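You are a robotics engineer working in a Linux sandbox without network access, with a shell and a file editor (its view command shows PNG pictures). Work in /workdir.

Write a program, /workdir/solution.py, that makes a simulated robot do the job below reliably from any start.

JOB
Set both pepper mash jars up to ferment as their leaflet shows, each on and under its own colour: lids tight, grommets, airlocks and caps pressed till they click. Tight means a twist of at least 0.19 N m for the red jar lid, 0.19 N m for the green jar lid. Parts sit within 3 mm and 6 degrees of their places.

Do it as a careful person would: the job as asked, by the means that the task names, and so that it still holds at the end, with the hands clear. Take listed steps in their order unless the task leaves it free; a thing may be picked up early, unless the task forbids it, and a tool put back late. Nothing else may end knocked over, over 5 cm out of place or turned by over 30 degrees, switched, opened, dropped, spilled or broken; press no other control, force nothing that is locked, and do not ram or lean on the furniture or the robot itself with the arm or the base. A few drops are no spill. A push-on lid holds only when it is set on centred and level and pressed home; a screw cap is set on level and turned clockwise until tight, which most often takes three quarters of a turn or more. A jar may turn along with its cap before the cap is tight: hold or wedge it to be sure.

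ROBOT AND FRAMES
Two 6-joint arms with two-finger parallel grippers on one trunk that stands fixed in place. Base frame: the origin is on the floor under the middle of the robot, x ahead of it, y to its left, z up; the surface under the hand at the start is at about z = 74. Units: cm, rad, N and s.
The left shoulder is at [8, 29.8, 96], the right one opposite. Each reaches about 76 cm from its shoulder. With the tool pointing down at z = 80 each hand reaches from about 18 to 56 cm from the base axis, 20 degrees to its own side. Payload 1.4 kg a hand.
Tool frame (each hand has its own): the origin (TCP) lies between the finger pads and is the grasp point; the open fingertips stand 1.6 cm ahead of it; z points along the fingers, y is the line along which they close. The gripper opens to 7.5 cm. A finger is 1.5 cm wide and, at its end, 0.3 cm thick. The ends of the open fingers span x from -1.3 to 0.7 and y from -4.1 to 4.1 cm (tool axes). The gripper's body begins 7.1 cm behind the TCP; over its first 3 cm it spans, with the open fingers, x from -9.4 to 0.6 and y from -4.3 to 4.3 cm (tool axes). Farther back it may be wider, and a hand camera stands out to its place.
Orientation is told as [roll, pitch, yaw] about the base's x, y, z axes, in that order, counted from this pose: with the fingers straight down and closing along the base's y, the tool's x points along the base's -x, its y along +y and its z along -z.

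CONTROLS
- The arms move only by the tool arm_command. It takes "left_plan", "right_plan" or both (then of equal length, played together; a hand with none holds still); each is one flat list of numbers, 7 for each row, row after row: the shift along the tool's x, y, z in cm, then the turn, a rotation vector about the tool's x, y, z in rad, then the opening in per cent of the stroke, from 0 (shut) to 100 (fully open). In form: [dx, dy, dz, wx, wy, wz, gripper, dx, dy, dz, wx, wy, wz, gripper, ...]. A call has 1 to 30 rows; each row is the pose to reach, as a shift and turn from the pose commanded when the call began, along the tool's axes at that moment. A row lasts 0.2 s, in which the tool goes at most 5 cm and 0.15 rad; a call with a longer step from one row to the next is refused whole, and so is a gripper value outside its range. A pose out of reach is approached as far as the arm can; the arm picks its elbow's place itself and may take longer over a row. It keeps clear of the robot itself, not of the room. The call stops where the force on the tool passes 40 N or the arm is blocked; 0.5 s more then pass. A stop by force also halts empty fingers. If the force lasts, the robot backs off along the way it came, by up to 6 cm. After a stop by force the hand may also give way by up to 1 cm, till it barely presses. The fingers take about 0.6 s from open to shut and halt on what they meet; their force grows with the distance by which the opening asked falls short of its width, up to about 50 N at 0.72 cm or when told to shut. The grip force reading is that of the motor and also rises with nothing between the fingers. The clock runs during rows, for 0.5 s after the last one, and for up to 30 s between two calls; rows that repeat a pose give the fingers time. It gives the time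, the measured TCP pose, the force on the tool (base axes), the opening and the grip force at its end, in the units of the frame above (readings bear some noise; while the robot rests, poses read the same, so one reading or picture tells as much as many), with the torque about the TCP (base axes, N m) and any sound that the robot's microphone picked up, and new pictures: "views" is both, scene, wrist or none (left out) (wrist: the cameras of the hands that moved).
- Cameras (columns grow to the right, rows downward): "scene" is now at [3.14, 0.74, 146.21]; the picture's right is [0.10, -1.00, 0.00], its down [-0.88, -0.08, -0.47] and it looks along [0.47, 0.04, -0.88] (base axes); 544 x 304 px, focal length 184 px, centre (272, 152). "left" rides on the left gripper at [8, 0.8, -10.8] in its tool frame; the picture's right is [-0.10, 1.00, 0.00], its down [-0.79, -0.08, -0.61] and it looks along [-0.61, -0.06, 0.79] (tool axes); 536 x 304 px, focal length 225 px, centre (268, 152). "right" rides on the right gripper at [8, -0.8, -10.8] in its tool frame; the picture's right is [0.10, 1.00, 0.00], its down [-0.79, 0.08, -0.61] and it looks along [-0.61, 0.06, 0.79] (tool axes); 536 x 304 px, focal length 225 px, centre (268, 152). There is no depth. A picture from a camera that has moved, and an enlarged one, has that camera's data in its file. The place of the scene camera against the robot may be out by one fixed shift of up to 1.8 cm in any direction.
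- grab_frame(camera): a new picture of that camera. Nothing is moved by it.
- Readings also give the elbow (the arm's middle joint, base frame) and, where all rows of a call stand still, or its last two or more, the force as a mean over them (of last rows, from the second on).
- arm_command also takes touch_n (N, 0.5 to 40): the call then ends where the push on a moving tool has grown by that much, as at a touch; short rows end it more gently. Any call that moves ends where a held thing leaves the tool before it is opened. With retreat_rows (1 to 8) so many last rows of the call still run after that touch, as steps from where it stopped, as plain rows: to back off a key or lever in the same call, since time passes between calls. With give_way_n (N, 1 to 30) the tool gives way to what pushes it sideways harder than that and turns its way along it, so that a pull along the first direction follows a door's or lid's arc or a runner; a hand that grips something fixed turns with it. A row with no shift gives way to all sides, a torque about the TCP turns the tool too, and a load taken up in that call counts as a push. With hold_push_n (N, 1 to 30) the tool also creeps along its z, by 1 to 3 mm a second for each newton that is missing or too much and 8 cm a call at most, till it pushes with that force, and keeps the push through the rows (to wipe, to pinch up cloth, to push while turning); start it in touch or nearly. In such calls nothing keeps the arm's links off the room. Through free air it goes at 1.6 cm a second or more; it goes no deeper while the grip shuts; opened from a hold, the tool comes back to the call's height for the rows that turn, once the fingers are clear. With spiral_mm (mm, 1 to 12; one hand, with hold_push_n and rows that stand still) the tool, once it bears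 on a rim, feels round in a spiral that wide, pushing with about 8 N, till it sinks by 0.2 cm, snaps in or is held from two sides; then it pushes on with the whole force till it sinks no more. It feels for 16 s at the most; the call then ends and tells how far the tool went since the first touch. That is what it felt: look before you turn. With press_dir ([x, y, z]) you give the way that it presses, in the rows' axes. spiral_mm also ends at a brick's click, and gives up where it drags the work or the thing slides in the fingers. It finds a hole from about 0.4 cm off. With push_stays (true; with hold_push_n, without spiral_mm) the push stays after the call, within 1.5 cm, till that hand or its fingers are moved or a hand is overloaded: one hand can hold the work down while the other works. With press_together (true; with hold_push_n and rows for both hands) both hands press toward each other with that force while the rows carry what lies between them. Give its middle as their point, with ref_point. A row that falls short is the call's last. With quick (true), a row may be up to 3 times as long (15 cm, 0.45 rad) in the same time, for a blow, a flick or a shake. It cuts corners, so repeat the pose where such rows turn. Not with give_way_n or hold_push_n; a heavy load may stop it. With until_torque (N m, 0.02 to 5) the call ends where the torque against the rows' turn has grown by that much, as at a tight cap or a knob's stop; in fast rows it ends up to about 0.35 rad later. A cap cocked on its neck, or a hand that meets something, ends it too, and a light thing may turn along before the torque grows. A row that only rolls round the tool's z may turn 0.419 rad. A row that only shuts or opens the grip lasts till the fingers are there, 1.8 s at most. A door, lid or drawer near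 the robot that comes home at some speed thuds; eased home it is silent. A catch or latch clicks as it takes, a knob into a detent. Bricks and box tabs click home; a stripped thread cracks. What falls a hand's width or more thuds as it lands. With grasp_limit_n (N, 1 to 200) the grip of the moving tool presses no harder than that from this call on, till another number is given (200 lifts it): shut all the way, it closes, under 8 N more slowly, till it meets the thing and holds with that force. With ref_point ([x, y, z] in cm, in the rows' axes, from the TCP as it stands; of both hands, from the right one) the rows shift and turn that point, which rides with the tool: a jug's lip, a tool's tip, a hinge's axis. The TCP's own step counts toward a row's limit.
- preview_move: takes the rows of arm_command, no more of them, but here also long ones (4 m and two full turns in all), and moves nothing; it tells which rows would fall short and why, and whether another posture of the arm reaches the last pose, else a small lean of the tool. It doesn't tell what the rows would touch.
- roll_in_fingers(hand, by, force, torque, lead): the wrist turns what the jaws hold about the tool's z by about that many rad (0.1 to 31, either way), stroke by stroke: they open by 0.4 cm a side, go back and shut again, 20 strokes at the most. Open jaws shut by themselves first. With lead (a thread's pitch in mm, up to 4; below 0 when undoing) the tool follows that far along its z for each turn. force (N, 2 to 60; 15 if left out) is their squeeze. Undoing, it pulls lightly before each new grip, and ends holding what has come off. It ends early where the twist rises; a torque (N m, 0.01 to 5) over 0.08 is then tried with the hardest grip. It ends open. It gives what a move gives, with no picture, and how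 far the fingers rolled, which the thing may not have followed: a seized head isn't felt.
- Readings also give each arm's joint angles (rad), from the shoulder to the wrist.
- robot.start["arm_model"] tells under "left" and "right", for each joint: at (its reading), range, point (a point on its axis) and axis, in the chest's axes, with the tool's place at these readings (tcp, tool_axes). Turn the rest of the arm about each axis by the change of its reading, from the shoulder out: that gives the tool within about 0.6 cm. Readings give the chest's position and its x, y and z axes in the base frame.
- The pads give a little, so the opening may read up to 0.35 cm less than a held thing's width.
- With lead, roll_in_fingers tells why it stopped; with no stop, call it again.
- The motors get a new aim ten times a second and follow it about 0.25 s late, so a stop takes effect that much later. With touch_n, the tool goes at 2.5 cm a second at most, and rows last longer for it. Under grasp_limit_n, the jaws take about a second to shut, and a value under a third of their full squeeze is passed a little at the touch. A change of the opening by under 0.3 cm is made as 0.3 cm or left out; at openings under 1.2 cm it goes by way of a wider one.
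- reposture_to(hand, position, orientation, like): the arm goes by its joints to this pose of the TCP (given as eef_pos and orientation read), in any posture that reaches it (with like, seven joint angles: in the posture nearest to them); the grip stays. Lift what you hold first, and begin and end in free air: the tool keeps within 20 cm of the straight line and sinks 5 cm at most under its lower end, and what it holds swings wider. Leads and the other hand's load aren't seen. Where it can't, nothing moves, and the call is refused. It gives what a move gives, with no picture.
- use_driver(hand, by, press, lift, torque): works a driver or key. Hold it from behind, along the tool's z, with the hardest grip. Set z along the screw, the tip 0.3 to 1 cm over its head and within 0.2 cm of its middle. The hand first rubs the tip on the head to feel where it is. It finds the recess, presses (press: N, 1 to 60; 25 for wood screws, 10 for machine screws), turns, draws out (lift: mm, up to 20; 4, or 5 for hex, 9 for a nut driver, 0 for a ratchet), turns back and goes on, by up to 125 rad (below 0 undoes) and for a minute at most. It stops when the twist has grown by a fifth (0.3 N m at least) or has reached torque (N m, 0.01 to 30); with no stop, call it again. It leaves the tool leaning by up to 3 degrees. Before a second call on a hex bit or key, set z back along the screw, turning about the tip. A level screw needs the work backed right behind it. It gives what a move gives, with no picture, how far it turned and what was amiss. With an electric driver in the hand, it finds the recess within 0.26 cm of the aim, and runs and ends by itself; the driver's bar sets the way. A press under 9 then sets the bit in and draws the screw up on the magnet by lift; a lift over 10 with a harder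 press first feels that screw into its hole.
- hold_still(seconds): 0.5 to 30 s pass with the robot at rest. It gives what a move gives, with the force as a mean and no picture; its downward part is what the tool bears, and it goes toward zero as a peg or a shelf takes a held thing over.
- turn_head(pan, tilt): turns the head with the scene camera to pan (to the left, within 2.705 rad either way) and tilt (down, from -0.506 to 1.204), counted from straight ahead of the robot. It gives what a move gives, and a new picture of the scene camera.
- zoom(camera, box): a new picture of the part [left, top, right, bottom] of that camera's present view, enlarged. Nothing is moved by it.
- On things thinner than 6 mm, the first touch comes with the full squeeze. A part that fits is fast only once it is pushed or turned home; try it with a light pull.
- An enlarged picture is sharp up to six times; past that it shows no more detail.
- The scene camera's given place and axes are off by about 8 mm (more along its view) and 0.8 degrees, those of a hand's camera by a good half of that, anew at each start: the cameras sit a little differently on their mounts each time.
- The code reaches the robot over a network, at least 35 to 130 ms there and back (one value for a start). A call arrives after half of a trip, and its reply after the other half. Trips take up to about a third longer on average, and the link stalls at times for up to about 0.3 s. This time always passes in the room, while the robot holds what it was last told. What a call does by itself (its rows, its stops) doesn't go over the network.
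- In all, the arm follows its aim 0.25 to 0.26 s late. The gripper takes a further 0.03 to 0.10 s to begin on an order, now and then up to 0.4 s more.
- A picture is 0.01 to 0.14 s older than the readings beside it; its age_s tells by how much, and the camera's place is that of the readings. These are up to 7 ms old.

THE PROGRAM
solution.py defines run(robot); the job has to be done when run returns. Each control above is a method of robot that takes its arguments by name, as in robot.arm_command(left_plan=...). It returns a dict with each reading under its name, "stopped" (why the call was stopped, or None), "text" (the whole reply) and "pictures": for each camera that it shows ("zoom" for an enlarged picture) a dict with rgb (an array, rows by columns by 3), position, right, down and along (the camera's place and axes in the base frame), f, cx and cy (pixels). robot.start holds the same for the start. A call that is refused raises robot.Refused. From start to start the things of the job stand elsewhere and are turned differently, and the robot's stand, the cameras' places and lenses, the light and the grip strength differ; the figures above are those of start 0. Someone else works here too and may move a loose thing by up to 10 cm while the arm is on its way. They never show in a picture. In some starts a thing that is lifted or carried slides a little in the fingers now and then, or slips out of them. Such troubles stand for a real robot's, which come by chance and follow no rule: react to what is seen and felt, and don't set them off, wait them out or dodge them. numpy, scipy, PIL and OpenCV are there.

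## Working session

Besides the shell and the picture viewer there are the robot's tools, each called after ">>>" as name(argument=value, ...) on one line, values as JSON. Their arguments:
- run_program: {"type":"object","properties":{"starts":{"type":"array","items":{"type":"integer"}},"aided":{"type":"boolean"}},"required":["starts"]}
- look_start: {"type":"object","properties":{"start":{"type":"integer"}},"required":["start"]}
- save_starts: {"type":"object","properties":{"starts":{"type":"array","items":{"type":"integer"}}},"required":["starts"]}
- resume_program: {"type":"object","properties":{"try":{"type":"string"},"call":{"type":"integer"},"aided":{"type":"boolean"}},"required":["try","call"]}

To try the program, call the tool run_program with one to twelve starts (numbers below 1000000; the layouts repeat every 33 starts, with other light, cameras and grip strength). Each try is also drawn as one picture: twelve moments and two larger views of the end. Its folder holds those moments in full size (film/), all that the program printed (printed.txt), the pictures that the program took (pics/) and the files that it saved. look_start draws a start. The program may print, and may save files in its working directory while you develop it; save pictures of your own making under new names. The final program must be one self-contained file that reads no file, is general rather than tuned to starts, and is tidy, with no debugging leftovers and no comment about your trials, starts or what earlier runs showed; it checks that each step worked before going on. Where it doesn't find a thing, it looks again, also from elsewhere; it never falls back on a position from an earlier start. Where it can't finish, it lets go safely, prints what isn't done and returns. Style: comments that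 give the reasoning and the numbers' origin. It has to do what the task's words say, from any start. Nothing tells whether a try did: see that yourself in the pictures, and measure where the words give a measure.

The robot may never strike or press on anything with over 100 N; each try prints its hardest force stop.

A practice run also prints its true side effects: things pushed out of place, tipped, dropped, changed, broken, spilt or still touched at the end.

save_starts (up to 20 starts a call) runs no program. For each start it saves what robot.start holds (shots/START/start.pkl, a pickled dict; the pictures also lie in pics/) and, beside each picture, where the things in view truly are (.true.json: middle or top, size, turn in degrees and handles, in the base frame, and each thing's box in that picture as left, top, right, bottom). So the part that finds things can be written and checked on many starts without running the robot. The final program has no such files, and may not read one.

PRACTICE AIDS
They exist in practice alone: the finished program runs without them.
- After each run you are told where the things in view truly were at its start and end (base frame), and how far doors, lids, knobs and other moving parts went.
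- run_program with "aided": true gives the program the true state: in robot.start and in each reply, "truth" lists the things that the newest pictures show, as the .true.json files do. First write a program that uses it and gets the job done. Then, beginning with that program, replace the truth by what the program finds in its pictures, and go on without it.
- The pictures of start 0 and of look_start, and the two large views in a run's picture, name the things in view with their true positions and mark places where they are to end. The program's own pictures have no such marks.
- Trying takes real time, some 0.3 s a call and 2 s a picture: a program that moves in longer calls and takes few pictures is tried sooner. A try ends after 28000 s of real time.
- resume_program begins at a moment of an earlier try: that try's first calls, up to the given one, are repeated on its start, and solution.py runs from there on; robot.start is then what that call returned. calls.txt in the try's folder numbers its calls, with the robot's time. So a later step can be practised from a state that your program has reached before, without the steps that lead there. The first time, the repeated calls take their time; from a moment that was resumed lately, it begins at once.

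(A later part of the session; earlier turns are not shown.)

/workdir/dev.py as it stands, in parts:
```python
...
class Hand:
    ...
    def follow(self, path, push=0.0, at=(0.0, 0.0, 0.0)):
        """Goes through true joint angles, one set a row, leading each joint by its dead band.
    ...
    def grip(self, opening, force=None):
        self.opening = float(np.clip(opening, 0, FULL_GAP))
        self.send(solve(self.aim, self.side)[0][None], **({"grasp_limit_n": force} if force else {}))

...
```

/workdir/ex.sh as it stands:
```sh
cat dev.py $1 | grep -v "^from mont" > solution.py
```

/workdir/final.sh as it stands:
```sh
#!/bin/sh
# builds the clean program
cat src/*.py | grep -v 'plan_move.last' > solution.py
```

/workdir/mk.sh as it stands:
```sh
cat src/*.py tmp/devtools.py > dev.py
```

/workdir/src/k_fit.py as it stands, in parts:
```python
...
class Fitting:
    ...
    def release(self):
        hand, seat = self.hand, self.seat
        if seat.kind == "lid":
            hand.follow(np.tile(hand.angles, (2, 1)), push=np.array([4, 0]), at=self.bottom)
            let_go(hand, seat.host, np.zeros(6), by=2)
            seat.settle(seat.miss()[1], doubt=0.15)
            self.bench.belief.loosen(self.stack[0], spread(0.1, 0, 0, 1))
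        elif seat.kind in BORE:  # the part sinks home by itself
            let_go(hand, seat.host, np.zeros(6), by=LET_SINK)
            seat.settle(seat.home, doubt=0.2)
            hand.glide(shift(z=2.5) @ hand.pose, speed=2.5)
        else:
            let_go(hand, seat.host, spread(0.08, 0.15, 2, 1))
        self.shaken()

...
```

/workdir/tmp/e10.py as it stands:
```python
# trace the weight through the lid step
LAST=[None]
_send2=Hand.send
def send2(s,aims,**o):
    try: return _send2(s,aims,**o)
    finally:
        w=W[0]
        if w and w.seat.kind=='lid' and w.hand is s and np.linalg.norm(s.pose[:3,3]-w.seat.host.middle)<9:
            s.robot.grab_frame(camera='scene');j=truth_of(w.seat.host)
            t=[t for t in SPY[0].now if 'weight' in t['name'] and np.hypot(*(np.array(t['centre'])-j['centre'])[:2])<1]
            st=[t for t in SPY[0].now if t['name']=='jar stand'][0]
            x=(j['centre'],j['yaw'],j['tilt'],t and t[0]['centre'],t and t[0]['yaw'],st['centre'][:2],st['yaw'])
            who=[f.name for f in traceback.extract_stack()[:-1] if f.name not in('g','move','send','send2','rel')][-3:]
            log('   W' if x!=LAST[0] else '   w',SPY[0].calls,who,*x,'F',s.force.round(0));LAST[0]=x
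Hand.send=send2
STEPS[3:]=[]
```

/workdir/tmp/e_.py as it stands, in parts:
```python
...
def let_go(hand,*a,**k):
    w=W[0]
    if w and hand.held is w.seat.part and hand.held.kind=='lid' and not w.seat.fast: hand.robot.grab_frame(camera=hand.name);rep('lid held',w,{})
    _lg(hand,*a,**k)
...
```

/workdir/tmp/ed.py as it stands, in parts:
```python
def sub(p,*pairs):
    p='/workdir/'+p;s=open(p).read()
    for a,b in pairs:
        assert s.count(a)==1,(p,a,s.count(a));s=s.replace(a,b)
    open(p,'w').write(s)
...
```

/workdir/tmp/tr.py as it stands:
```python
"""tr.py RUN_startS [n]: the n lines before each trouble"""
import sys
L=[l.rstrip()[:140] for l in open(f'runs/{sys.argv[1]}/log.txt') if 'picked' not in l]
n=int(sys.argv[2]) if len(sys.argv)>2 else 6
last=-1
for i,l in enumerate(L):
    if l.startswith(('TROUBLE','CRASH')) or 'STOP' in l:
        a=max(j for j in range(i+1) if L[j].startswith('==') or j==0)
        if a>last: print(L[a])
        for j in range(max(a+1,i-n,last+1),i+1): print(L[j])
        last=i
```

```bash
cd /workdir; cat src/j_job.py src/l_run.py
```

```text
# ---------------------------------------------------------------------------
# Picking a part up and putting it down
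# ---------------------------------------------------------------------------

JAR_WEIGHT = 2.9  # N, from how far the joints give under it; the other parts are too light to tell


def has_slid(hand):
    """Less than this is made up for by the aim; more calls for a new grip."""
    slide = offset_from(hand.held.local, inverse(hand.taken), carry(hand.taken, PINCH))
    return np.linalg.norm(slide[:3]) > 0.8 or abs(slide[4]) > np.radians(12)


def least_share(bench, thing):
    """The share of met edges under which a thing isn't where it is thought to be.

    Glass meets fewer of them, and so does what the fingers or other parts cover.
    """
    return 0.42 if bench.loose(thing) and thing.kind not in ("jar", "weight", "stand") else 0.25


def see(bench, hand, part, *host, wide=False):
    """Looks at the part and its host, and once more with a wider search if one doesn't show.

    The glass of a jar may hardly show, so the stand bears witness for a jar that is in it.
    """
    witnesses = [thing.parent if thing.kind == "jar" else thing for thing in host]
    for attempt in range(2):
        met = bench.look(hand, part, *host, wide=wide or attempt > 0)
        missing = [thing for thing in [part] + witnesses if met.get(thing, 1.0) < least_share(bench, thing)]
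        if part.kind == "jar" and bench.loose(part) and not bench.shows_mash(hand, part):
            missing = [part]
        if not missing:
            if hand.held and has_slid(hand):
                raise Trouble(f"the {part.name} has slid in the fingers")
            return met
        for thing in missing:
            if thing is part and not bench.loose(part):
                bench.belief.loosen(part, spread(0.4, 0.3, 4, 6))
            else:
                bench.belief.loosen(bench.stack(thing)[0], spread(0.8, 0, 0, 5))
    if bench.loose(missing[0]):
        bench.known.remove(missing[0])
    raise Trouble(f"the {missing[0].name} is not where it should be")


def lookout(bench, hand, part, tool):
    """A pose back from the grip that shows the whole part, with the fingers higher than any loose jar.

    It is as like the grip as may be, since the errors of the joints change with the posture.
    """
    plain = tool_pose(tool[:3, 3], hand.bearing(part.middle), np.radians([20, 50]))
    turned = np.concatenate([[tool]] + [between(tool, pose, [0.3, 0.6, 1.0]) for pose in plain])
    poses = np.concatenate([shift(z=up) @ turned @ shift(z=-back) for back in (7, 10, 13, 16) for up in (0, 2, 4, 6)])
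    q, margin = hand.reach(poses)
    room = bench.clearance(hand, q, hand.opening)
    view = View(hand.picture, hand.camera)
    skin = carry(hand.pose @ inverse(poses) @ part.pose, part.shape.skin())  # as it would stand before the camera
    score = np.minimum(margin / 0.15, 1) + np.minimum(room / 2.5, 1) + np.minimum(poses[:, 2, 3] - 86, 0) / 6
    score += 3 * view.inside(view.project(skin), 15).mean(1) - 9 * ((margin < 0.03) | (room < 0.3))
    score -= np.linalg.norm(poses[:, :3, 3] - tool[:3, 3], axis=1) / 50 + np.linalg.norm(poses[:, :3, :3] - tool[:3, :3], axis=(1, 2))
    return poses[np.argmax(score)]


def close_on(hand, part, grip):
    hand.grip(0, min(grip.squeeze, 6))  # under 8 N the fingers close slowly and jolt nothing
    if grip.squeeze > 6:
        hand.grip(0, grip.squeeze)
    pinched, closing = carry(part.pose, grip.height * UP), hand.pose[:3, 1]
    pose, skew, extra = part.pose, 0.0, 0.15 * grip.width
    if grip.skews.any():
        # A barrel that is taken askew turns square to the pads as far as the gap tells; they are 2 cm wide.
        skew = wrap(np.arctan2(pose[1, 2], pose[0, 2]) - np.arctan2(closing[1], closing[0]) - np.pi / 2, np.pi)
        widest = grip.width * (1 / np.cos(skew) - 1) + 2.0 * abs(np.tan(skew))
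        pose = nudged(pose, np.r_[np.zeros(5), -skew * np.clip(1 - (hand.gap - grip.width) / widest, 0, 1)], pinched)
        extra += widest
    if not 0.6 * grip.width < hand.gap < grip.width + extra:
        hand.grip(grip.opening)
        raise Trouble(f"the fingers missed the {part.name}")
    centred = frame(p=closing * (closing @ (hand.pose[:3, 3] - pinched))) @ pose
    part.put(hand, centred, np.r_[0.15, 0.05, 0.15, np.radians([1.5, 2.5, 1.5]) + 0.2 * abs(skew)])
    hand.held, hand.grasp, hand.taken, hand.dropped = part, grip, inverse(part.local), False


def pick_up(bench, hand, part, grip, hold):
    bench.make_way(hand)
    hand.opening = grip.opening
    bench.travel(hand, lookout(bench, hand, part, part.pose @ hold))
    bench.belief.loosen(part, spread(0.15, 0, 0, 2))
    see(bench, hand, part, wide=True)
    # Someone may have moved it meanwhile, so it is looked at before the fingers come down beside it.
    tips = carry(part.pose @ hold, finger_points(grip.opening))[..., 2].min()
    for over in (carry(part.pose, part.shape.skin())[:, 2].max() + 0.7 - tips, 0.7):
        tool, spare = shift(z=over) @ part.pose @ hold, [bench.top] + bench.stack(part)
        if over == 0.7 or ease(bench, hand, tool, grip.opening, spare) > 0:
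            bench.travel(hand, tool, spare)
            see(bench, hand, part)
    hand.take_aim(part.pose @ hold, PINCH, 0.7, within=0.08)
    hand.sink(PINCH, carry(part.pose @ hold, PINCH)[2], within=0.12, stride=0.45)
    close_on(hand, part, grip)
    hand.load = JAR_WEIGHT * (part.kind == "jar")
    hand.glide(shift(z=2.5) @ hand.pose, speed=5)
    see(bench, hand, part)


def let_go(hand, parent, sigma, by=1.3):
    part = hand.held
    pose = part.pose
    hand.held, hand.load = None, 0.0
    hand.grip(hand.grasp.width + by)
    part.put(parent, pose, sigma)


def withdraw(hand):
    hand.glide(shift(z=2.0) @ hand.pose @ shift(z=-1.5), speed=6)


def put_down(bench, hand, spots):
    """Puts the held part down at the one of the spots that suits the hand best.

    One that has swung far in the fingers may have to be set on its edge and tip the last bit.
    """
    part, opening = hand.held, hand.grasp.width + 1.3
    poses = spun(spots[:, None], SPINS).reshape(-1, 4, 4)
    skin, fingers = carry(part.local, part.shape.skin()), finger_points(opening).reshape(-1, 3)
    for hold in between(inverse(part.local), hand.taken, [0, 0.4, 0.7, 1]):
        tools = poses @ hold
        bottom, tips = ((tools[:, 2, :3] @ points.T).min(1) for points in (skin, fingers))
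        tools[:, 2, 3] = TABLE_Z - np.minimum(bottom, tips - 0.15)
        fall = np.maximum(bottom - tips + 0.15, 0)
        score = ease(bench, hand, tools, opening, [bench.top]) * np.exp(-fall / 0.3) * (fall < 2.5)
        if score.max() > 0:
            break
    else:
        raise Trouble(f"there is no place to put the {part.name} down")
    tool, pose = tools[np.argmax(score)], poses[np.argmax(score)]
    bench.travel(hand, shift(z=2.0) @ tool)
    bench.look(hand, part, wide=True)
    points = np.r_[carry(part.local, part.shape.skin()), fingers]
    lowest = points[np.argmin(points @ hand.pose[2, :3])]
    hand.glide(shift(z=TABLE_Z + 0.5 - carry(tool, lowest)[2]) @ tool, speed=4)
    hand.load = 0.0
    hand.sink(lowest, TABLE_Z - 0.25, within=0.15, stride=0.4)
    pose[:2, 3] = part.pose[:2, 3]
    let_go(hand, bench.table, np.zeros(6))
    part.put(bench.table, pose, spread(0.3, 0.02, 0.2, 6))
    withdraw(hand)


def movable(bench):
    return [part for part in bench.known if part.kind in STANDING and bench.loose(part)]


def set_aside(bench, part):
    hand, grip, hold, spot = plan_move(bench, part, None)
    pick_up(bench, hand, part, grip, hold)
    put_down(bench, hand, spot[None])


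def clear_the_way(bench):
    """Parts that the finished jars would cut off are fetched out while that can still be done."""
    for part in movable(bench):
        with bench.imagine(more=bench.to_come):
            later = pick_ease(bench, part)
        if part.kind != "jar" and later < 0.2 and pick_ease(bench, part) > max(1.5 * later, 0):
            set_aside(bench, part)


def inspect(bench, part):
    """Looks at the part from near by."""
    hand = min(bench.hands, key=lambda hand: hand.distance(part.middle))
    bench.make_way(hand)
    hand.opening = FULL_GAP
    bench.travel(hand, lookout(bench, hand, part, tool_pose(part.middle, hand.bearing(part.middle), np.radians(55))))
    bench.belief.loosen(part, spread(0.5, 0, 0, 3))
    see(bench, hand, part, wide=True)


def make_room(bench, part):
    """Sets aside a neighbour that keeps the fingers from the part."""
    for other in sorted(movable(bench), key=lambda other: np.linalg.norm(other.middle - part.middle))[:5]:
        with bench.imagine(less=[other]):
            helps = other is not part and pick_ease(bench, part) > 0
        if helps and pick_ease(bench, other) > 0:
            return set_aside(bench, other)


def draw_nearer(bench, part):
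    """Slides a squat part that is too far for a grip over the table, under the shut fingertips.

    Rolled on its side, the hand can lie flatter before its camera meets the table, and reaches
    6 cm farther. The fingers hold best if they slant down past the far rim of a knob.
    """
    hand, spots = min(bench.hands, key=lambda hand: hand.distance(part.middle)), free_spots(bench, part)[:, :3, 3]
    ways = spots[hand.distance(spots) < hand.distance(part.middle) - 6] - part.pose[:3, 3]
    if part.kind not in ("weight", "lid", "cap") or hand.distance(part.middle) < 66 or not len(ways):
        return
    way, bearing = frame(p=min(ways, key=np.linalg.norm) * [1, 1, 0]), hand.bearing(part.middle)
    yaws, leans, rolls = np.radians(np.meshgrid(range(-30, 31, 5), range(50, 86, 2), [-90, -80, -70, 70, 80, 90])).reshape(3, -1)
    tools, corners = spun(tool_pose(np.zeros(3), bearing + yaws, leans), rolls), finger_points(0)[:, 0].reshape(-1, 3)
    tips = corners[np.argmin(tools[:, 2, :3] @ corners.T, 1)]
    for past in (1.1, 0.7, 0.35, 0.0):
        spot = part.pose[:3, 3] + (past * np.cos(bearing), past * np.sin(bearing), part.shape.high[2])
        tools[:, :3, 3] = spot - (tools[:, :3, :3] @ tips[..., None])[..., 0]
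        score = np.minimum(*(ease(bench, hand, poses, 0, [part]) for poses in (tools, way @ tools)))
        if score.max() > 0.04:
            break
    if score.max() <= 0:
        return
    hold, tip = frame(p=-part.middle) @ tools[np.argmax(score)], tips[np.argmax(score)]
    bench.make_way(hand)
    hand.grip(0, 3)
    for over in (2.5, 0.8):
        bench.travel(hand, frame(p=part.middle + over * UP) @ hold, [part])
        see(bench, hand, part)
    tool = frame(p=part.middle) @ hold
    hand.take_aim(tool, tip, 0.7, within=0.15)
    hand.sink(tip, carry(tool, tip)[2], within=0.2)
    path = between(tool, way @ tool, np.r_[0, 0, np.linspace(0, 1, 24), 1, 1])
    hand.follow(hand.reach(path)[0], push=np.r_[2.5, np.full(25, 5.0), 2.5, 0], at=tip)
    hand.glide(shift(z=2.5) @ hand.pose, speed=5)
    bench.known.remove(part)  # it may have stayed behind
    bench.survey()


def fetch(bench, seat):
    """Gives a hand that holds the part for the seat in such a way that it reaches the seat."""
    for _ in range(4):
        parts = [part for part in bench.known if part.kind == seat.kind and part.colour in (seat.colour, None)
                 and (bench.loose(part) or part is seat.part)]
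        if not parts:
            raise Trouble(f"no {seat.kind} is to be seen")
        part = min(parts, key=lambda part: np.linalg.norm(part.middle - seat.at(0)[:3, 3]) + 99 * (pick_ease(bench, part) <= 0))
        for remedy in (inspect, make_room, draw_nearer):  # from afar, its place is known to a centimetre only
            if pick_ease(bench, part) <= 0:
                remedy(bench, part)
        hand, grip, hold, spot = plan_move(bench, part, seat, shun=0.4 * seat.failures)
        pick_up(bench, hand, part, grip, hold)
        if spot is None:
            return hand
        put_down(bench, hand, spot[None])
    raise Trouble(f"no grip on the {part.name} reaches its place")


# ---------------------------------------------------------------------------
# The job
# ---------------------------------------------------------------------------

TRIES = 6  # for each step


def free_hands(bench, seat):
    """After a step has broken off: leaves a held part in its seat or on the table, and backs away."""
    for hand in bench.hands:
        part = hand.held
        if part:
            hand.grip(0, hand.grasp.squeeze)
            if hand.dropped or hand.gap < 0.4 * hand.grasp.width:
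                let_go(hand, bench.table, np.zeros(6), by=2.5)
                bench.known.remove(part)
            elif part is seat.part and seat.has_taken():
                let_go(hand, seat.host, spread(0.1, 0.2, 2, 1))
            else:
                withdraw(hand)
                put_down(bench, hand, free_spots(bench, part))
        if bench.clearance(hand, hand.angles[None], hand.gap)[0] < 1.0:
            withdraw(hand)


def start_afresh(bench, seat):
    """Gets the hands empty and clear and checks the table. Tells whether that has worked."""
    for _ in range(3):
        try:
            free_hands(bench, seat)
            bench.survey()
            return True
        except (Trouble, bench.robot.Refused) as trouble:
            print(f"While backing off: {trouble}")
    return False


def work_through(bench, seats):
    """Does the steps in their order. Where one fails for good, the other jar is still finished."""
    going = {"red", "green"}
    for seat in seats:
        while not seat.done and seat.colour in going:
            try:
                if bench.stand not in bench.known:
                    raise Trouble("the stand is not to be seen")
                if seat.failures < 2:
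                    clear_the_way(bench)
                fit_part(bench, seat)
            except (Trouble, bench.robot.Refused) as trouble:
                print(f"{seat.colour} {seat.kind}: {trouble}")
                seat.failures += 1
                if not start_afresh(bench, seat):
                    going.clear()
                if seat.failures == TRIES:
                    going.discard(seat.colour)
    start_afresh(bench, seats[-1])


def run(robot):
    try:
        bench = Bench(robot)
    except (Trouble, robot.Refused) as trouble:
        print(f"Nothing is done, since the first look at the table failed: {trouble}")
        return
    seats = {}
    for kind, host, *heights in STEPS:
        for colour in ("red", "green"):
            seats[kind, colour] = Seat(colour, seats.get((host, colour), bench.stand), kind, *heights)
    work_through(bench, list(seats.values()))
    for seat in seats.values():
        if not seat.done:
            print(f"Not done: the {seat.kind} of the {seat.colour} jar")
```

```bash
cd /workdir; cat > tmp/x.py <<'E'
from ed import *
sub('src/k_fit.py',('''            hand.follow(np.tile(hand.angles, (2, 1)), push=np.array([4, 0]), at=self.bottom)
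            let_go(''','''            hand.follow(np.tile(hand.angles, (4, 1)), push=np.array([6, 4, 2, 0]), at=self.bottom)
            for squeeze in (12, 3):  # the jar hangs a little askew in the grip, and is not to drop back with a jolt
                hand.grip(0, squeeze)
            let_go('''))
E
PYTHONPATH=tmp python3 tmp/x.py; sh mk.sh; cat tmp/e9.py tmp/e10.py > tmp/e_.py; sh ex.sh tmp/e_.py; cat tmp/wt.py; cat tmp/wk.py; grep -n "STANDING" -A10 src/i_grips.py | head -40
```

```text
import sys,glob,re,gzip,pickle
from dev import *
from multiprocessing import Pool
def job(d):
    marks=[];cur=None;last=0
    for l in open(d+'/log.txt'):
        m=re.match(r'== (\w+) (\w+)',l)
        if m:
            if cur and last: marks.append((cur,last))
            cur=m[1][0]+m[2][:3]
        m=re.search(r'#(\d+) met',l)
        if m: last=int(m[1])
    marks.append((cur,last));out={'red':[],'green':[]}
    for name,n in marks:
        now=pickle.load(gzip.open(f'{d}/ov/{n:03d}.pkl'))[3]
        for c in out:
            j=[t for t in now if t['name']==c+' mash jar']
            w=[t for t in now if 'weight' in t['name'] and j and np.hypot(*(np.array(t['centre'])-j[0]['centre'])[:2])<1]
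            if w:
                o=np.rint(10*(np.array(w[0]['centre'])-j[0]['centre'])[:2]).astype(int).tolist()
                if not out[c] or out[c][-1][1]!=o: out[c].append((name,o))
    return d[5:]+'\n'+'\n'.join('   '+c[0]+' '+' '.join('%s%d,%d'%(a,*b) for a,b in v) for c,v in out.items())
with Pool(2) as p: print('\n'.join(p.map(job,sorted(glob.glob(f'runs/{sys.argv[1]}_start*')))))
import sys,glob,re,numpy as np
for d in sorted(glob.glob(f'runs/{sys.argv[1]}_start*')):
    print(d);last=None
    for l in open(d+'/log.txt'):
        if l.startswith('== ') and 'lid' in l: print(l.strip());last=None
        if 'TROUBLE' in l or 'drawn' in l or 'lid held' in l or 'CRASH' in l: print(l.rstrip()[:150])
        m=re.match(r"\s+[Ww] (\d+) (\[.*?\]) (\[.*?\]) (\S+) (\S+) (\[.*?\]) (\S+) (\[.*?\]) (\S+) F (.*)",l)
        if m and m[6]!='[]':
            j,w=np.array(eval(m[3])),np.array(eval(m[6]));o=np.rint(10*(w-j)[:2])
            if last is None or (np.abs(w-last)>.05).any(): print('   ',m[1],m[2],'jar',j[:2],m[4],'w',w[:2],o,'stand',m[8],m[9],m[10])
            last=w
50:STANDING = {"jar": [Grip(4.84, 50, 7.65, fussy=6)] + [Grip(4.84, 50, 8.2, np.arange(58, 81, 2), short=short) for short in (0.2, 1.0)],
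51-            "weight": [Grip(1.44, 30, 1.45, fussy=4)], "lid": [Grip(5.56, 50, 0.5)], "grommet": [Grip(2.38, 3, 0.72)],
52-            "airlock": [Grip(3.38, 45, 4.7)], "bell": [Grip(2.22, 15, 2.05)], "cap": [Grip(3.94, 20, 0.5)]}
53-# An airlock that lies across the arm's reach or by a wall needs fingers that close aslant. The
54-# table leaves room for that if they go less deep, and most at the stem.
55-ACROSS = np.r_[np.arange(45, 156, 5), -np.arange(45, 156, 5)]
56-LYING = {"airlock": [Grip(3.38, 45, 4.6, ACROSS, depth=1.25, rolls=[10]),
57-                     Grip(3.38, 45, 4.45, ACROSS, depth=0.55, rolls=[8, 16, 23], room=1.2),
58-                     Grip(0.94, 30, 0.7, np.r_[-155:-59:5, 120:156:5], depth=0.55, rolls=[12, 24, 34, 42, 50]),
59-                     Grip(3.38, 45, 4.45, ACROSS, depth=0.55, rolls=[8, 14], skews=[-30, -20, 20, 30], room=2.6)]}
60-
--
63:    return (STANDING if part.pose[2, 2] > 0.7 else LYING)[part.kind]
64-
65-
66-def spun(pose, spins):
67-    return pose @ frame(turn(2, spins))
68-
69-
70-def ease(bench, hand, tools, opening, spare, limit=600):
71-    """How well the arm takes each of the tool poses: 1 is with ease, under 0 not at all."""
72-    flat = tools.reshape(-1, 4, 4)
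73-    q, margin = hand.reach(flat)
```

>>> run_program(starts=[22,20,21], aided=true)

```text
start 22: the program ran to its end; ended at 673 s after 854 calls; force stops 0; side effects: none; picture: runs/041_start22/film.png
truly, at the start (base frame, cm): jar stand middle [58.5, 6.6, 75.6], turned -102.0 degrees; red mash jar middle [67.9, 35.8, 78.6], turned -72.0 degrees; glass weight middle [46.8, 28.5, 75.1], turned -14.0 degrees; white airlock bell middle [43.1, 14.4, 75.5], turned 167.0 degrees; green mash jar middle [36.8, -5.0, 78.6], turned -172.0 degrees; glass weight middle [54.6, -11.5, 75.1], turned -51.0 degrees; white airlock bell middle [52.4, -20.3, 75.5], turned 119.0 degrees; red jar lid middle [35.4, 10.5, 74.9], turned -141.0 degrees; red grommet middle [45.5, 8.1, 74.8], turned -129.0 degrees; red airlock middle [39.9, 20.5, 75.7], turned -162.0 degrees; red airlock cap middle [37.8, 31.8, 74.8], turned -71.0 degrees; green jar lid middle [42.9, -13.4, 74.9], turned -86.0 degrees; green grommet middle [36.5, 2.6, 74.8], turned 23.0 degrees; green airlock middle [45.8, -1.4, 75.7], turned -75.0 degrees; green airlock cap middle [43.3, -23.6, 74.8], turned -117.0 degrees; airlock rack middle [59.0, 33.5, 75.2], turned -90.0 degrees
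truly, at the end (base frame, cm): jar stand middle [58.5, 6.6, 75.6], turned -102.0 degrees; red mash jar middle [60.3, 12.1, 79.8], turned -105.0 degrees; glass weight middle [60.5, 12.1, 82.1], turned -31.0 degrees; white airlock bell middle [43.1, 14.4, 75.5], turned 167.0 degrees; green mash jar middle [57.9, 0.8, 79.8], turned -105.0 degrees; glass weight middle [58.0, 0.9, 82.1], turned -54.0 degrees; white airlock bell middle [52.4, -20.3, 75.5], turned 119.0 degrees; red jar lid middle [60.3, 12.1, 83.9], turned 70.0 degrees; red grommet middle [45.5, 8.1, 74.8], turned -129.0 degrees; red airlock middle [39.9, 20.5, 75.7], turned -162.0 degrees; red airlock cap middle [37.8, 31.8, 74.8], turned -71.0 degrees; green jar lid middle [57.9, 0.8, 83.9], turned 140.0 degrees; green grommet middle [36.5, 2.6, 74.8], turned 23.0 degrees; green airlock middle [45.8, -1.4, 75.7], turned -75.0 degrees; green airlock cap middle [43.3, -23.6, 74.8], turned -117.0 degrees
red lid: the red lid is not where it should be

start 20: the program ran to its end; ended at 848 s after 927 calls; force stops 0; side effects: none; picture: runs/041_start20/film.png
truly, at the start (base frame, cm): jar stand middle [58.2, 7.8, 75.6], turned -99.0 degrees; red mash jar middle [48.6, 29.7, 78.6], turned -45.0 degrees; glass weight middle [43.2, -3.2, 75.1], turned 146.0 degrees; white airlock bell middle [35.0, 31.7, 75.5], turned 161.0 degrees; green mash jar middle [74.0, -25.4, 78.6], turned 177.0 degrees; glass weight middle [49.9, -16.6, 75.1], turned 102.0 degrees; white airlock bell middle [65.6, -26.6, 75.5], turned -106.0 degrees; red jar lid middle [42.0, 5.6, 74.9], turned -71.0 degrees; red grommet middle [45.2, 12.7, 74.8], turned 143.0 degrees; red airlock middle [54.7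, 40.1, 75.7], turned -78.0 degrees; red airlock cap middle [37.8, 13.4, 74.8], turned -21.0 degrees; green jar lid middle [50.4, -25.2, 74.9], turned -9.0 degrees; green grommet middle [38.1, -10.3, 74.8], turned 9.0 degrees; green airlock middle [56.7, -14.3, 75.7], turned -116.0 degrees; green airlock cap middle [36.5, -17.8, 74.8], turned -64.0 degrees; airlock rack middle [59.0, 33.5, 75.2], turned -90.0 degrees
truly, at the end (base frame, cm): jar stand middle [58.2, 7.8, 75.6], turned -100.0 degrees; red mash jar middle [59.8, 13.4, 79.8], turned -102.0 degrees; glass weight middle [59.8, 13.4, 82.1], turned -94.0 degrees; white airlock bell middle [35.0, 31.7, 75.5], turned 161.0 degrees; green mash jar middle [57.9, 2.0, 79.8], turned 168.0 degrees; glass weight middle [57.9, 2.0, 82.1], turned 108.0 degrees; white airlock bell middle [65.6, -26.6, 75.5], turned -106.0 degrees; red jar lid middle [59.8, 13.4, 83.9], turned 167.0 degrees; red grommet middle [45.2, 12.7, 74.8], turned 143.0 degrees; red airlock middle [54.7, 40.1, 75.7], turned -78.0 degrees; red airlock cap middle [37.8, 13.4, 74.8], turned -21.0 degrees; green jar lid middle [57.9, 2.0, 83.9], turned -117.0 degrees; green grommet middle [38.1, -10.3, 74.8], turned 9.0 degrees; green airlock middle [56.7, -14.3, 75.7], turned -116.0 degrees; green airlock cap middle [36.5, -17.8, 74.8], turned -64.0 degrees
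red weight: the weight has slid in the fingers

start 21: the program ran to its end; ended at 742 s after 879 calls; force stops 0; side effects: none; picture: runs/041_start21/film.png
truly, at the start (base frame, cm): jar stand middle [50.4, 10.0, 75.6], turned -90.0 degrees; red mash jar middle [57.2, 28.6, 78.6], turned 167.0 degrees; glass weight middle [31.7, 30.4, 75.1], turned 111.0 degrees; white airlock bell middle [40.6, 0.7, 75.5], turned 28.0 degrees; green mash jar middle [65.7, -17.8, 78.6], turned -11.0 degrees; glass weight middle [39.5, 7.8, 75.1], turned -10.0 degrees; white airlock bell middle [49.9, -6.2, 75.5], turned 174.0 degrees; red jar lid middle [38.3, 42.2, 74.9], turned -139.0 degrees; red grommet middle [37.0, 22.4, 74.8], turned 152.0 degrees; red airlock middle [60.2, 6.6, 75.7], turned 21.0 degrees; red airlock cap middle [62.5, 44.6, 74.8], turned -125.0 degrees; green jar lid middle [30.9, -21.0, 74.9], turned -9.0 degrees; green grommet middle [32.9, 9.5, 74.8], turned -52.0 degrees; green airlock middle [39.0, -12.5, 75.7], turned 42.0 degrees; green airlock cap middle [30.4, 1.5, 74.8], turned -64.0 degrees; airlock rack middle [54.0, 38.5, 75.2], turned -90.0 degrees
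truly, at the end (base frame, cm): jar stand middle [50.4, 10.0, 75.6], turned -90.0 degrees; red mash jar middle [51.0, 15.8, 79.8], turned 177.0 degrees; glass weight middle [51.1, 4.0, 82.1], turned 76.0 degrees; white airlock bell middle [40.6, 0.7, 75.5], turned 28.0 degrees; green mash jar middle [51.0, 4.2, 79.8], turned -3.0 degrees; glass weight middle [51.0, 15.7, 82.1], turned 11.0 degrees; white airlock bell middle [49.9, -6.2, 75.5], turned 174.0 degrees; red jar lid middle [51.0, 15.8, 83.9], turned -11.0 degrees; red grommet middle [37.0, 22.4, 74.8], turned 152.0 degrees; red airlock middle [31.2, -11.4, 75.7], turned -150.0 degrees; red airlock cap middle [62.5, 44.6, 74.8], turned -125.0 degrees; green jar lid middle [51.0, 4.2, 83.9], turned -82.0 degrees; green grommet middle [32.9, 9.5, 74.8], turned -52.0 degrees; green airlock middle [39.0, -12.5, 75.7], turned 42.0 degrees; green airlock cap middle [30.4, 1.5, 74.8], turned -64.0 degrees
green jar: the green jar has slid in the fingers
```

```bash
cd /workdir; ./py tmp/wt.py 041; ./py tmp/wk.py 041 | cut -c1-190 | head -70; python3 tmp/tr.py 041_start22 | cut -c1-200 | tail -30
```

```text
041_start20
   r rwei-1,0 rlid0,0
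   g gwei0,0
041_start21
   r rwei-1,-1 rlid0,-1
   g gwei1,-2
041_start22
   r rwei0,0 rlid1,-1 glid2,0
   g gwei2,0 glid1,1
runs/041_start20
TROUBLE the weight has slid in the fingers #56 call 227 ['bring', 'fetch', 'pick_up', 'pick_up', 'see', 'see']
== red lid t384 call 335
    355 ['bring', 'travel', 'follow'] jar [59.7 13.5] -99.0 w [59.6 13.5] [-1.  0.] stand [58.2, 7.8] -99.0 [ 5. -2.  0.]
  lid held t419 est [0.06 0.01] z 9.63 tilt 0.1 | true [0. 0.] z 9.60 tilt 1/0 yaw -19 -99 #89 met -1.00 -1.00
    391 ['fit_part', 'screw', 'follow'] jar [59.7 13.5] -100.0 w [59.7 13.5] [0. 0.] stand [58.2, 7.8] -99.0 [-0. -1.  8.]
    397 ['fit_part', 'screw', 'follow'] jar [59.7 13.5] -100.0 w [59.6 13.5] [-1.  0.] stand [58.2, 7.8] -99.0 [-1. -1.  8.]
    399 ['fit_part', 'screw', 'follow'] jar [59.7 13.5] -100.0 w [59.7 13.5] [0. 0.] stand [58.2, 7.8] -99.0 [-8.  2.  8.]
    403 ['fit_part', 'screw', 'follow'] jar [59.7 13.5] -100.0 w [59.7 13.5] [0. 0.] stand [58.2, 7.8] -99.0 [-5.  1.  8.]
    417 ['close_on', 'close_on', 'grip'] jar [59.7 13.5] -100.0 w [59.7 13.5] [0. 0.] stand [58.2, 7.8] -99.0 [-5.  3. -0.]
    421 ['fit_part', 'screw', 'follow'] jar [59.7 13.5] -100.0 w [59.7 13.5] [0. 0.] stand [58.2, 7.8] -99.0 [ 7. -3.  7.]
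    431 ['fit_part', 'screw', 'follow'] jar [59.7 13.5] -100.0 w [59.7 13.5] [0. 0.] stand [58.2, 7.8] -99.0 [ 1. -0.  9.]
    435 ['fit_part', 'screw', 'follow'] jar [59.7 13.5] -100.0 w [59.7 13.5] [0. 0.] stand [58.2, 7.8] -99.0 [-6.  0.  8.]
    439 ['fit_part', 'screw', 'follow'] jar [59.8 13.5] -101.0 w [59.7 13.5] [-1.  0.] stand [58.2, 7.8] -99.0 [-10.   2.   8.]
    441 ['fit_part', 'screw', 'follow'] jar [59.7 13.5] -101.0 w [59.7 13.5] [0. 0.] stand [58.2, 7.8] -99.0 [-9.  2.  9.]
    457 ['close_on', 'close_on', 'grip'] jar [59.7 13.5] -101.0 w [59.7 13.4] [ 0. -1.] stand [58.2, 7.8] -99.0 [-4.  2.  0.]
    461 ['fit_part', 'screw', 'follow'] jar [59.8 13.5] -101.0 w [59.7 13.4] [-1. -1.] stand [58.2, 7.8] -99.0 [ 5. -4.  8.]
    463 ['fit_part', 'screw', 'follow'] jar [59.7 13.5] -101.0 w [59.7 13.5] [0. 0.] stand [58.2, 7.8] -99.0 [ 5. -3.  8.]
    465 ['fit_part', 'screw', 'follow'] jar [59.7 13.5] -101.0 w [59.7 13.4] [ 0. -1.] stand [58.2, 7.8] -99.0 [ 7. -3.  9.]
    467 ['fit_part', 'screw', 'follow'] jar [59.8 13.5] -101.0 w [59.7 13.4] [-1. -1.] stand [58.2, 7.8] -99.0 [ 2. -1.  7.]
    471 ['fit_part', 'screw', 'follow'] jar [59.8 13.5] -101.0 w [59.7 13.4] [-1. -1.] stand [58.2, 7.8] -99.0 [-1.  0.  7.]
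    475 ['fit_part', 'screw', 'follow'] jar [59.8 13.5] -101.0 w [59.7 13.4] [-1. -1.] stand [58.2, 7.8] -99.0 [-3. -0.  8.]
    477 ['fit_part', 'screw', 'follow'] jar [59.8 13.5] -101.0 w [59.7 13.4] [-1. -1.] stand [58.2, 7.8] -99.0 [-4.  1.  8.]
    485 ['screw', 'release', 'follow'] jar [59.8 13.5] -101.0 w [59.8 13.4] [ 0. -1.] stand [58.2, 7.8] -99.0 [-8.  1.  0.]
    489 ['screw', 'release', 'grip'] jar [59.8 13.5] -101.0 w [59.7 13.4] [-1. -1.] stand [58.2, 7.8] -99.0 [-6.  2. -0.]
    491 ['let_go', 'let_go', 'grip'] jar [59.8 13.5] -101.0 w [59.7 13.4] [-1. -1.] stand [58.2, 7.8] -99.0 [ 1.  1. -0.]
    497 ['close_on', 'close_on', 'grip'] jar [59.8 13.4] -101.0 w [59.8 13.4] [0. 0.] stand [58.2, 7.8] -99.0 [-1.  2.  0.]
    501 ['fit_part', 'screw', 'follow'] jar [59.8 13.5] -102.0 w [59.8 13.4] [ 0. -1.] stand [58.2, 7.8] -99.0 [-0. -1.  7.]
    511 ['fit_part', 'screw', 'follow'] jar [59.8 13.4] -102.0 w [59.8 13.4] [0. 0.] stand [58.2, 7.8] -99.0 [-3.  0.  8.]
    515 ['fit_part', 'screw', 'follow'] jar [59.8 13.4] -102.0 w [59.8 13.4] [0. 0.] stand [58.2, 7.8] -99.0 [-6.  2.  8.]
    523 ['fit_part', 'screw', 'follow'] jar [59.8 13.4] -102.0 w [59.7 13.4] [-1.  0.] stand [58.2, 7.8] -99.0 [-6.  2.  8.]
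    531 ['let_go', 'let_go', 'grip'] jar [59.8 13.4] -102.0 w [59.7 13.4] [-1.  0.] stand [58.2, 7.8] -99.0 [ 4. -1.  1.]
    537 ['close_on', 'close_on', 'grip'] jar [59.8 13.4] -102.0 w [59.8 13.4] [0. 0.] stand [58.2, 7.8] -99.0 [ 1. -1.  2.]
    541 ['fit_part', 'screw', 'follow'] jar [59.8 13.4] -102.0 w [59.8 13.4] [0. 0.] stand [58.2, 7.8] -99.0 [ 2. -1.  9.]
    543 ['fit_part', 'screw', 'follow'] jar [59.8 13.4] -102.0 w [59.7 13.4] [-1.  0.] stand [58.2, 7.8] -99.0 [ 0. -0.  7.]
    545 ['fit_part', 'screw', 'follow'] jar [59.8 13.4] -102.0 w [59.8 13.4] [0. 0.] stand [58.2, 7.8] -99.0 [ 5. -2.  9.]
    553 ['fit_part', 'screw', 'follow'] jar [59.8 13.4] -102.0 w [59.7 13.4] [-1.  0.] stand [58.2, 7.8] -99.0 [-5.  0.  7.]
    559 ['fit_part', 'screw', 'follow'] jar [59.8 13.4] -102.0 w [59.7 13.4] [-1.  0.] stand [58.2, 7.8] -99.0 [-3.  1. 10.]
    561 ['fit_part', 'screw', 'follow'] jar [59.8 13.4] -102.0 w [59.7 13.4] [-1.  0.] stand [58.2, 7.8] -99.0 [-10.   1.   8.]
    569 ['screw', 'release', 'grip'] jar [59.8 13.4] -102.0 w [59.7 13.4] [-1.  0.] stand [58.2, 7.8] -99.0 [-5.  2.  0.]
    571 ['let_go', 'let_go', 'grip'] jar [59.8 13.4] -102.0 w [59.7 13.4] [-1.  0.] stand [58.2, 7.8] -99.0 [ 2. -0.  1.]
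    597 ['fit_part', 'screw', 'follow'] jar [59.8 13.4] -102.0 w [59.8 13.4] [0. 0.] stand [58.2, 7.8] -99.0 [-8.  1.  7.]
    613 ['let_go', 'let_go', 'grip'] jar [59.8 13.4] -102.0 w [59.8 13.4] [0. 0.] stand [58.2, 7.8] -100.0 [ 4. -1.  1.]
== green lid t598 call 617
    641 ['bring', 'travel', 'follow'] jar [57.8  1.9] 170.0 w [57.8  1.9] [0. 0.] stand [58.2, 7.8] -100.0 [12.  4.  1.]
  lid held t648 est [-0.04  0.  ] z 9.68 tilt 0.3 | true [-0.1  0. ] z 9.70 tilt 0/0 yaw 59 170 #104 met -1.00 -1.00
    681 ['fit_part', 'screw', 'follow'] jar [57.8  1.9] 170.0 w [57.8  1.9] [0. 0.] stand [58.2, 7.8] -100.0 [-0.  0.  8.]
    683 ['fit_part', 'screw', 'follow'] jar [57.8  1.9] 170.0 w [57.8  1.9] [0. 0.] stand [58.2, 7.8] -100.0 [-7. -5.  8.]
    727 ['screw', 'release', 'follow'] jar [57.8  2. ] 169.0 w [57.8  2. ] [0. 0.] stand [58.2, 7.8] -100.0 [-4. -4.  0.]
    731 ['screw', 'release', 'grip'] jar [57.8  1.9] 170.0 w [57.8  1.9] [0. 0.] stand [58.2, 7.8] -100.0 [6. 4. 2.]
    739 ['close_on', 'close_on', 'grip'] jar [57.8  1.9] 170.0 w [57.8  1.9] [0. 0.] stand [58.2, 7.8] -100.0 [-5. -1.  0.]
    743 ['fit_part', 'screw', 'follow'] jar [57.8  2. ] 169.0 w [57.8  1.9] [ 0. -1.] stand [58.2, 7.8] -100.0 [3. 0. 7.]
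    751 ['fit_part', 'screw', 'follow'] jar [57.8  2. ] 169.0 w [57.8  2. ] [0. 0.] stand [58.2, 7.8] -100.0 [-7. -6.  8.]
    757 ['fit_part', 'screw', 'follow'] jar [57.8  2. ] 169.0 w [57.8  1.9] [ 0. -1.] stand [58.2, 7.8] -100.0 [-4. -4.  8.]
    759 ['fit_part', 'screw', 'follow'] jar [57.8  2. ] 169.0 w [57.8  2. ] [0. 0.] stand [58.2, 7.8] -100.0 [-7. -7.  8.]
    765 ['screw', 'release', 'grip'] jar [57.8  2. ] 169.0 w [57.8  2. ] [0. 0.] stand [58.2, 7.8] -100.0 [-2. -1.  0.]
    769 ['let_go', 'let_go', 'grip'] jar [57.8  2. ] 169.0 w [57.8  2. ] [0. 0.] stand [58.2, 7.8] -100.0 [-2. -1.  1.]
    775 ['close_on', 'close_on', 'grip'] jar [57.8  2. ] 169.0 w [57.9  2. ] [1. 0.] stand [58.2, 7.8] -100.0 [-4. -0.  1.]
    779 ['fit_part', 'screw', 'follow'] jar [57.8  2. ] 169.0 w [57.8  2. ] [0. 0.] stand [58.2, 7.8] -100.0 [1. 1. 7.]
    781 ['fit_part', 'screw', 'follow'] jar [57.8  2. ] 169.0 w [57.9  2. ] [1. 0.] stand [58.2, 7.8] -100.0 [5. 2. 9.]
    791 ['fit_part', 'screw', 'follow'] jar [57.8  2. ] 168.0 w [57.8  2. ] [0. 0.] stand [58.2, 7.8] -100.0 [-2. -2.  8.]
    793 ['fit_part', 'screw', 'follow'] jar [57.8  2. ] 168.0 w [57.9  2. ] [1. 0.] stand [58.2, 7.8] -100.0 [ 0. -1.  8.]
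    799 ['screw', 'release', 'follow'] jar [57.9  2. ] 168.0 w [57.9  2. ] [0. 0.] stand [58.2, 7.8] -100.0 [-4. -3.  1.]
    803 ['screw', 'release', 'grip'] jar [57.9  2. ] 168.0 w [57.9  2. ] [0. 0.] stand [58.2, 7.8] -100.0 [2. 2. 1.]
    911 ['fit_part', 'release', 'follow'] jar [57.9  2. ] 168.0 w [57.9  2. ] [0. 0.] stand [58.2, 7.8] -100.0 [-7. -5.  1.]
    917 ['let_go', 'let_go', 'grip'] jar [57.9  2. ] 168.0 w [57.9  2. ] [0. 0.] stand [58.2, 7.8] -100.0 [-2. -2. -1.]
runs/041_start21
TROUBLE the green jar has slid in the fingers #36 call 128 ['lower', 'take_aim', 'look', 'see', 'see']
== red lid t323 call 308
    324 ['bring', 'travel', 'follow'] jar [50.9 15.8] -180.0 w [50.8 15.7] [-1. -1.] stand [50.4, 10.0] -90.0 [2. 0. 2.]
== red lid t214 call 200
  pick red lid [36.57  9.39 74.86] left [ 0.91 40.    0.    0.89] #54
TROUBLE the red lid is not where it should be #57 call 211 ['bring', 'fetch', 'pick_up', 'pick_up', 'see', 'see']Traceback (most recent call last):
  File "/workdir/tmp/wk.py", line 10, in <module>
    if last is None or (np.abs(w-last)>.05).any(): print('   ',m[1],m[2],'jar',j[:2],m[4],'w',w[:2],o,'stand',m[8],m[9],m[10])
                                                   ~~~~~^^^^^^^^^^^^^^^^^^^^^^^^^^^^^^^^^^^^^^^^^^^^^^^^^^^^^^^^^^^^^^^^^^^^^^
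BrokenPipeError: [Errno 32] Broken pipe
```

```bash
cd /workdir; grep -nE "^\s+W " runs/041_start22/log.txt | python3 -c "
import sys,re,numpy as np
last=None
for l in sys.stdin:
    m=re.match(r'\d+:\s+[Ww] (\d+) (\[.*?\]) (\[.*?\]) (\S+) (\S+) (\[.*?\]) (\S+) (\[.*?\]) (\S+) F (.*)',l)
    if m and m[6]!='[]':
        j,w=np.array(eval(m[3])),np.array(eval(m[6]));o=np.rint(10*(w-j)[:2])
        if last is None or np.abs(np.r_[w,j]-last).max()>.15 : print(m[1],m[2][-40:],'jar',j[:2],m[4],m[5],'w',w[:2],o,m[8],m[9],m[10]);last=np.r_[w,j]
"; grep -E "^==|twist|lid held" runs/041_start22/log.txt | cut -c1-200 | tail -14
```

```text
244 ['centre', 'glide', 'follow'] jar [60.3 12.2] -100.0 0 w [60.3 12.2] [0. 0.] [58.5, 6.6] -102.0 [-6.  3. -2.]
285 ['fit_part', 'screw', 'follow'] jar [60.4 12.2] -101.0 1 w [60.5 12.2] [1. 0.] [58.5, 6.6] -102.0 [-7.  2.  8.]
523 ['centre', 'glide', 'follow'] jar [57.7  0.8] -102.0 0 w [57.9  0.8] [2. 0.] [58.5, 6.6] -102.0 [ 1. -1.  0.]
588 ['fit_part', 'screw', 'follow'] jar [57.9  0.8] -104.0 0 w [58.   0.8] [1. 0.] [58.5, 6.6] -102.0 [-8.  3.  7.]
    twist 21 20 12 20 16 17 14 16 17 21 19 21 z 7.69
    twist 12 16 17 12 15 28 24 38 35 38 42 73 z 7.63
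== green lid t428 call 499
  lid held t458 est [-0.06 -0.03] z 9.54 tilt 0.1 | true [0.1 0. ] z 9.50 tilt 0/0 yaw -44 -102 #82 met -1.00 -1.00
    twist 12 14 17 12 12 16 10 17 z 8.20
    twist 12 11 15 15 15 13 13 13 z 8.07
    twist 15 10 18 12 17 17 13 15 z 8.04
    twist 19 16 14 16 16 18 14 12 z 7.95
    twist 15 19 15 17 12 15 15 12 z 7.85
    twist 17 11 14 14 13 14 12 11 z 7.85
    twist 12 12 14 15 15 14 15 17 z 7.76
    twist 15 14 11 15 15 16 13 10 z 7.70
    twist 12 9 13 11 13 31 24 37 z 7.64
    twist 32 47 z 7.66
```

```bash
cd /workdir; sh mk.sh; sh final.sh; cp solution.py old/solution_ctx12a.py; sh ex.sh tmp/e9.py
```

```text
(no output)
```

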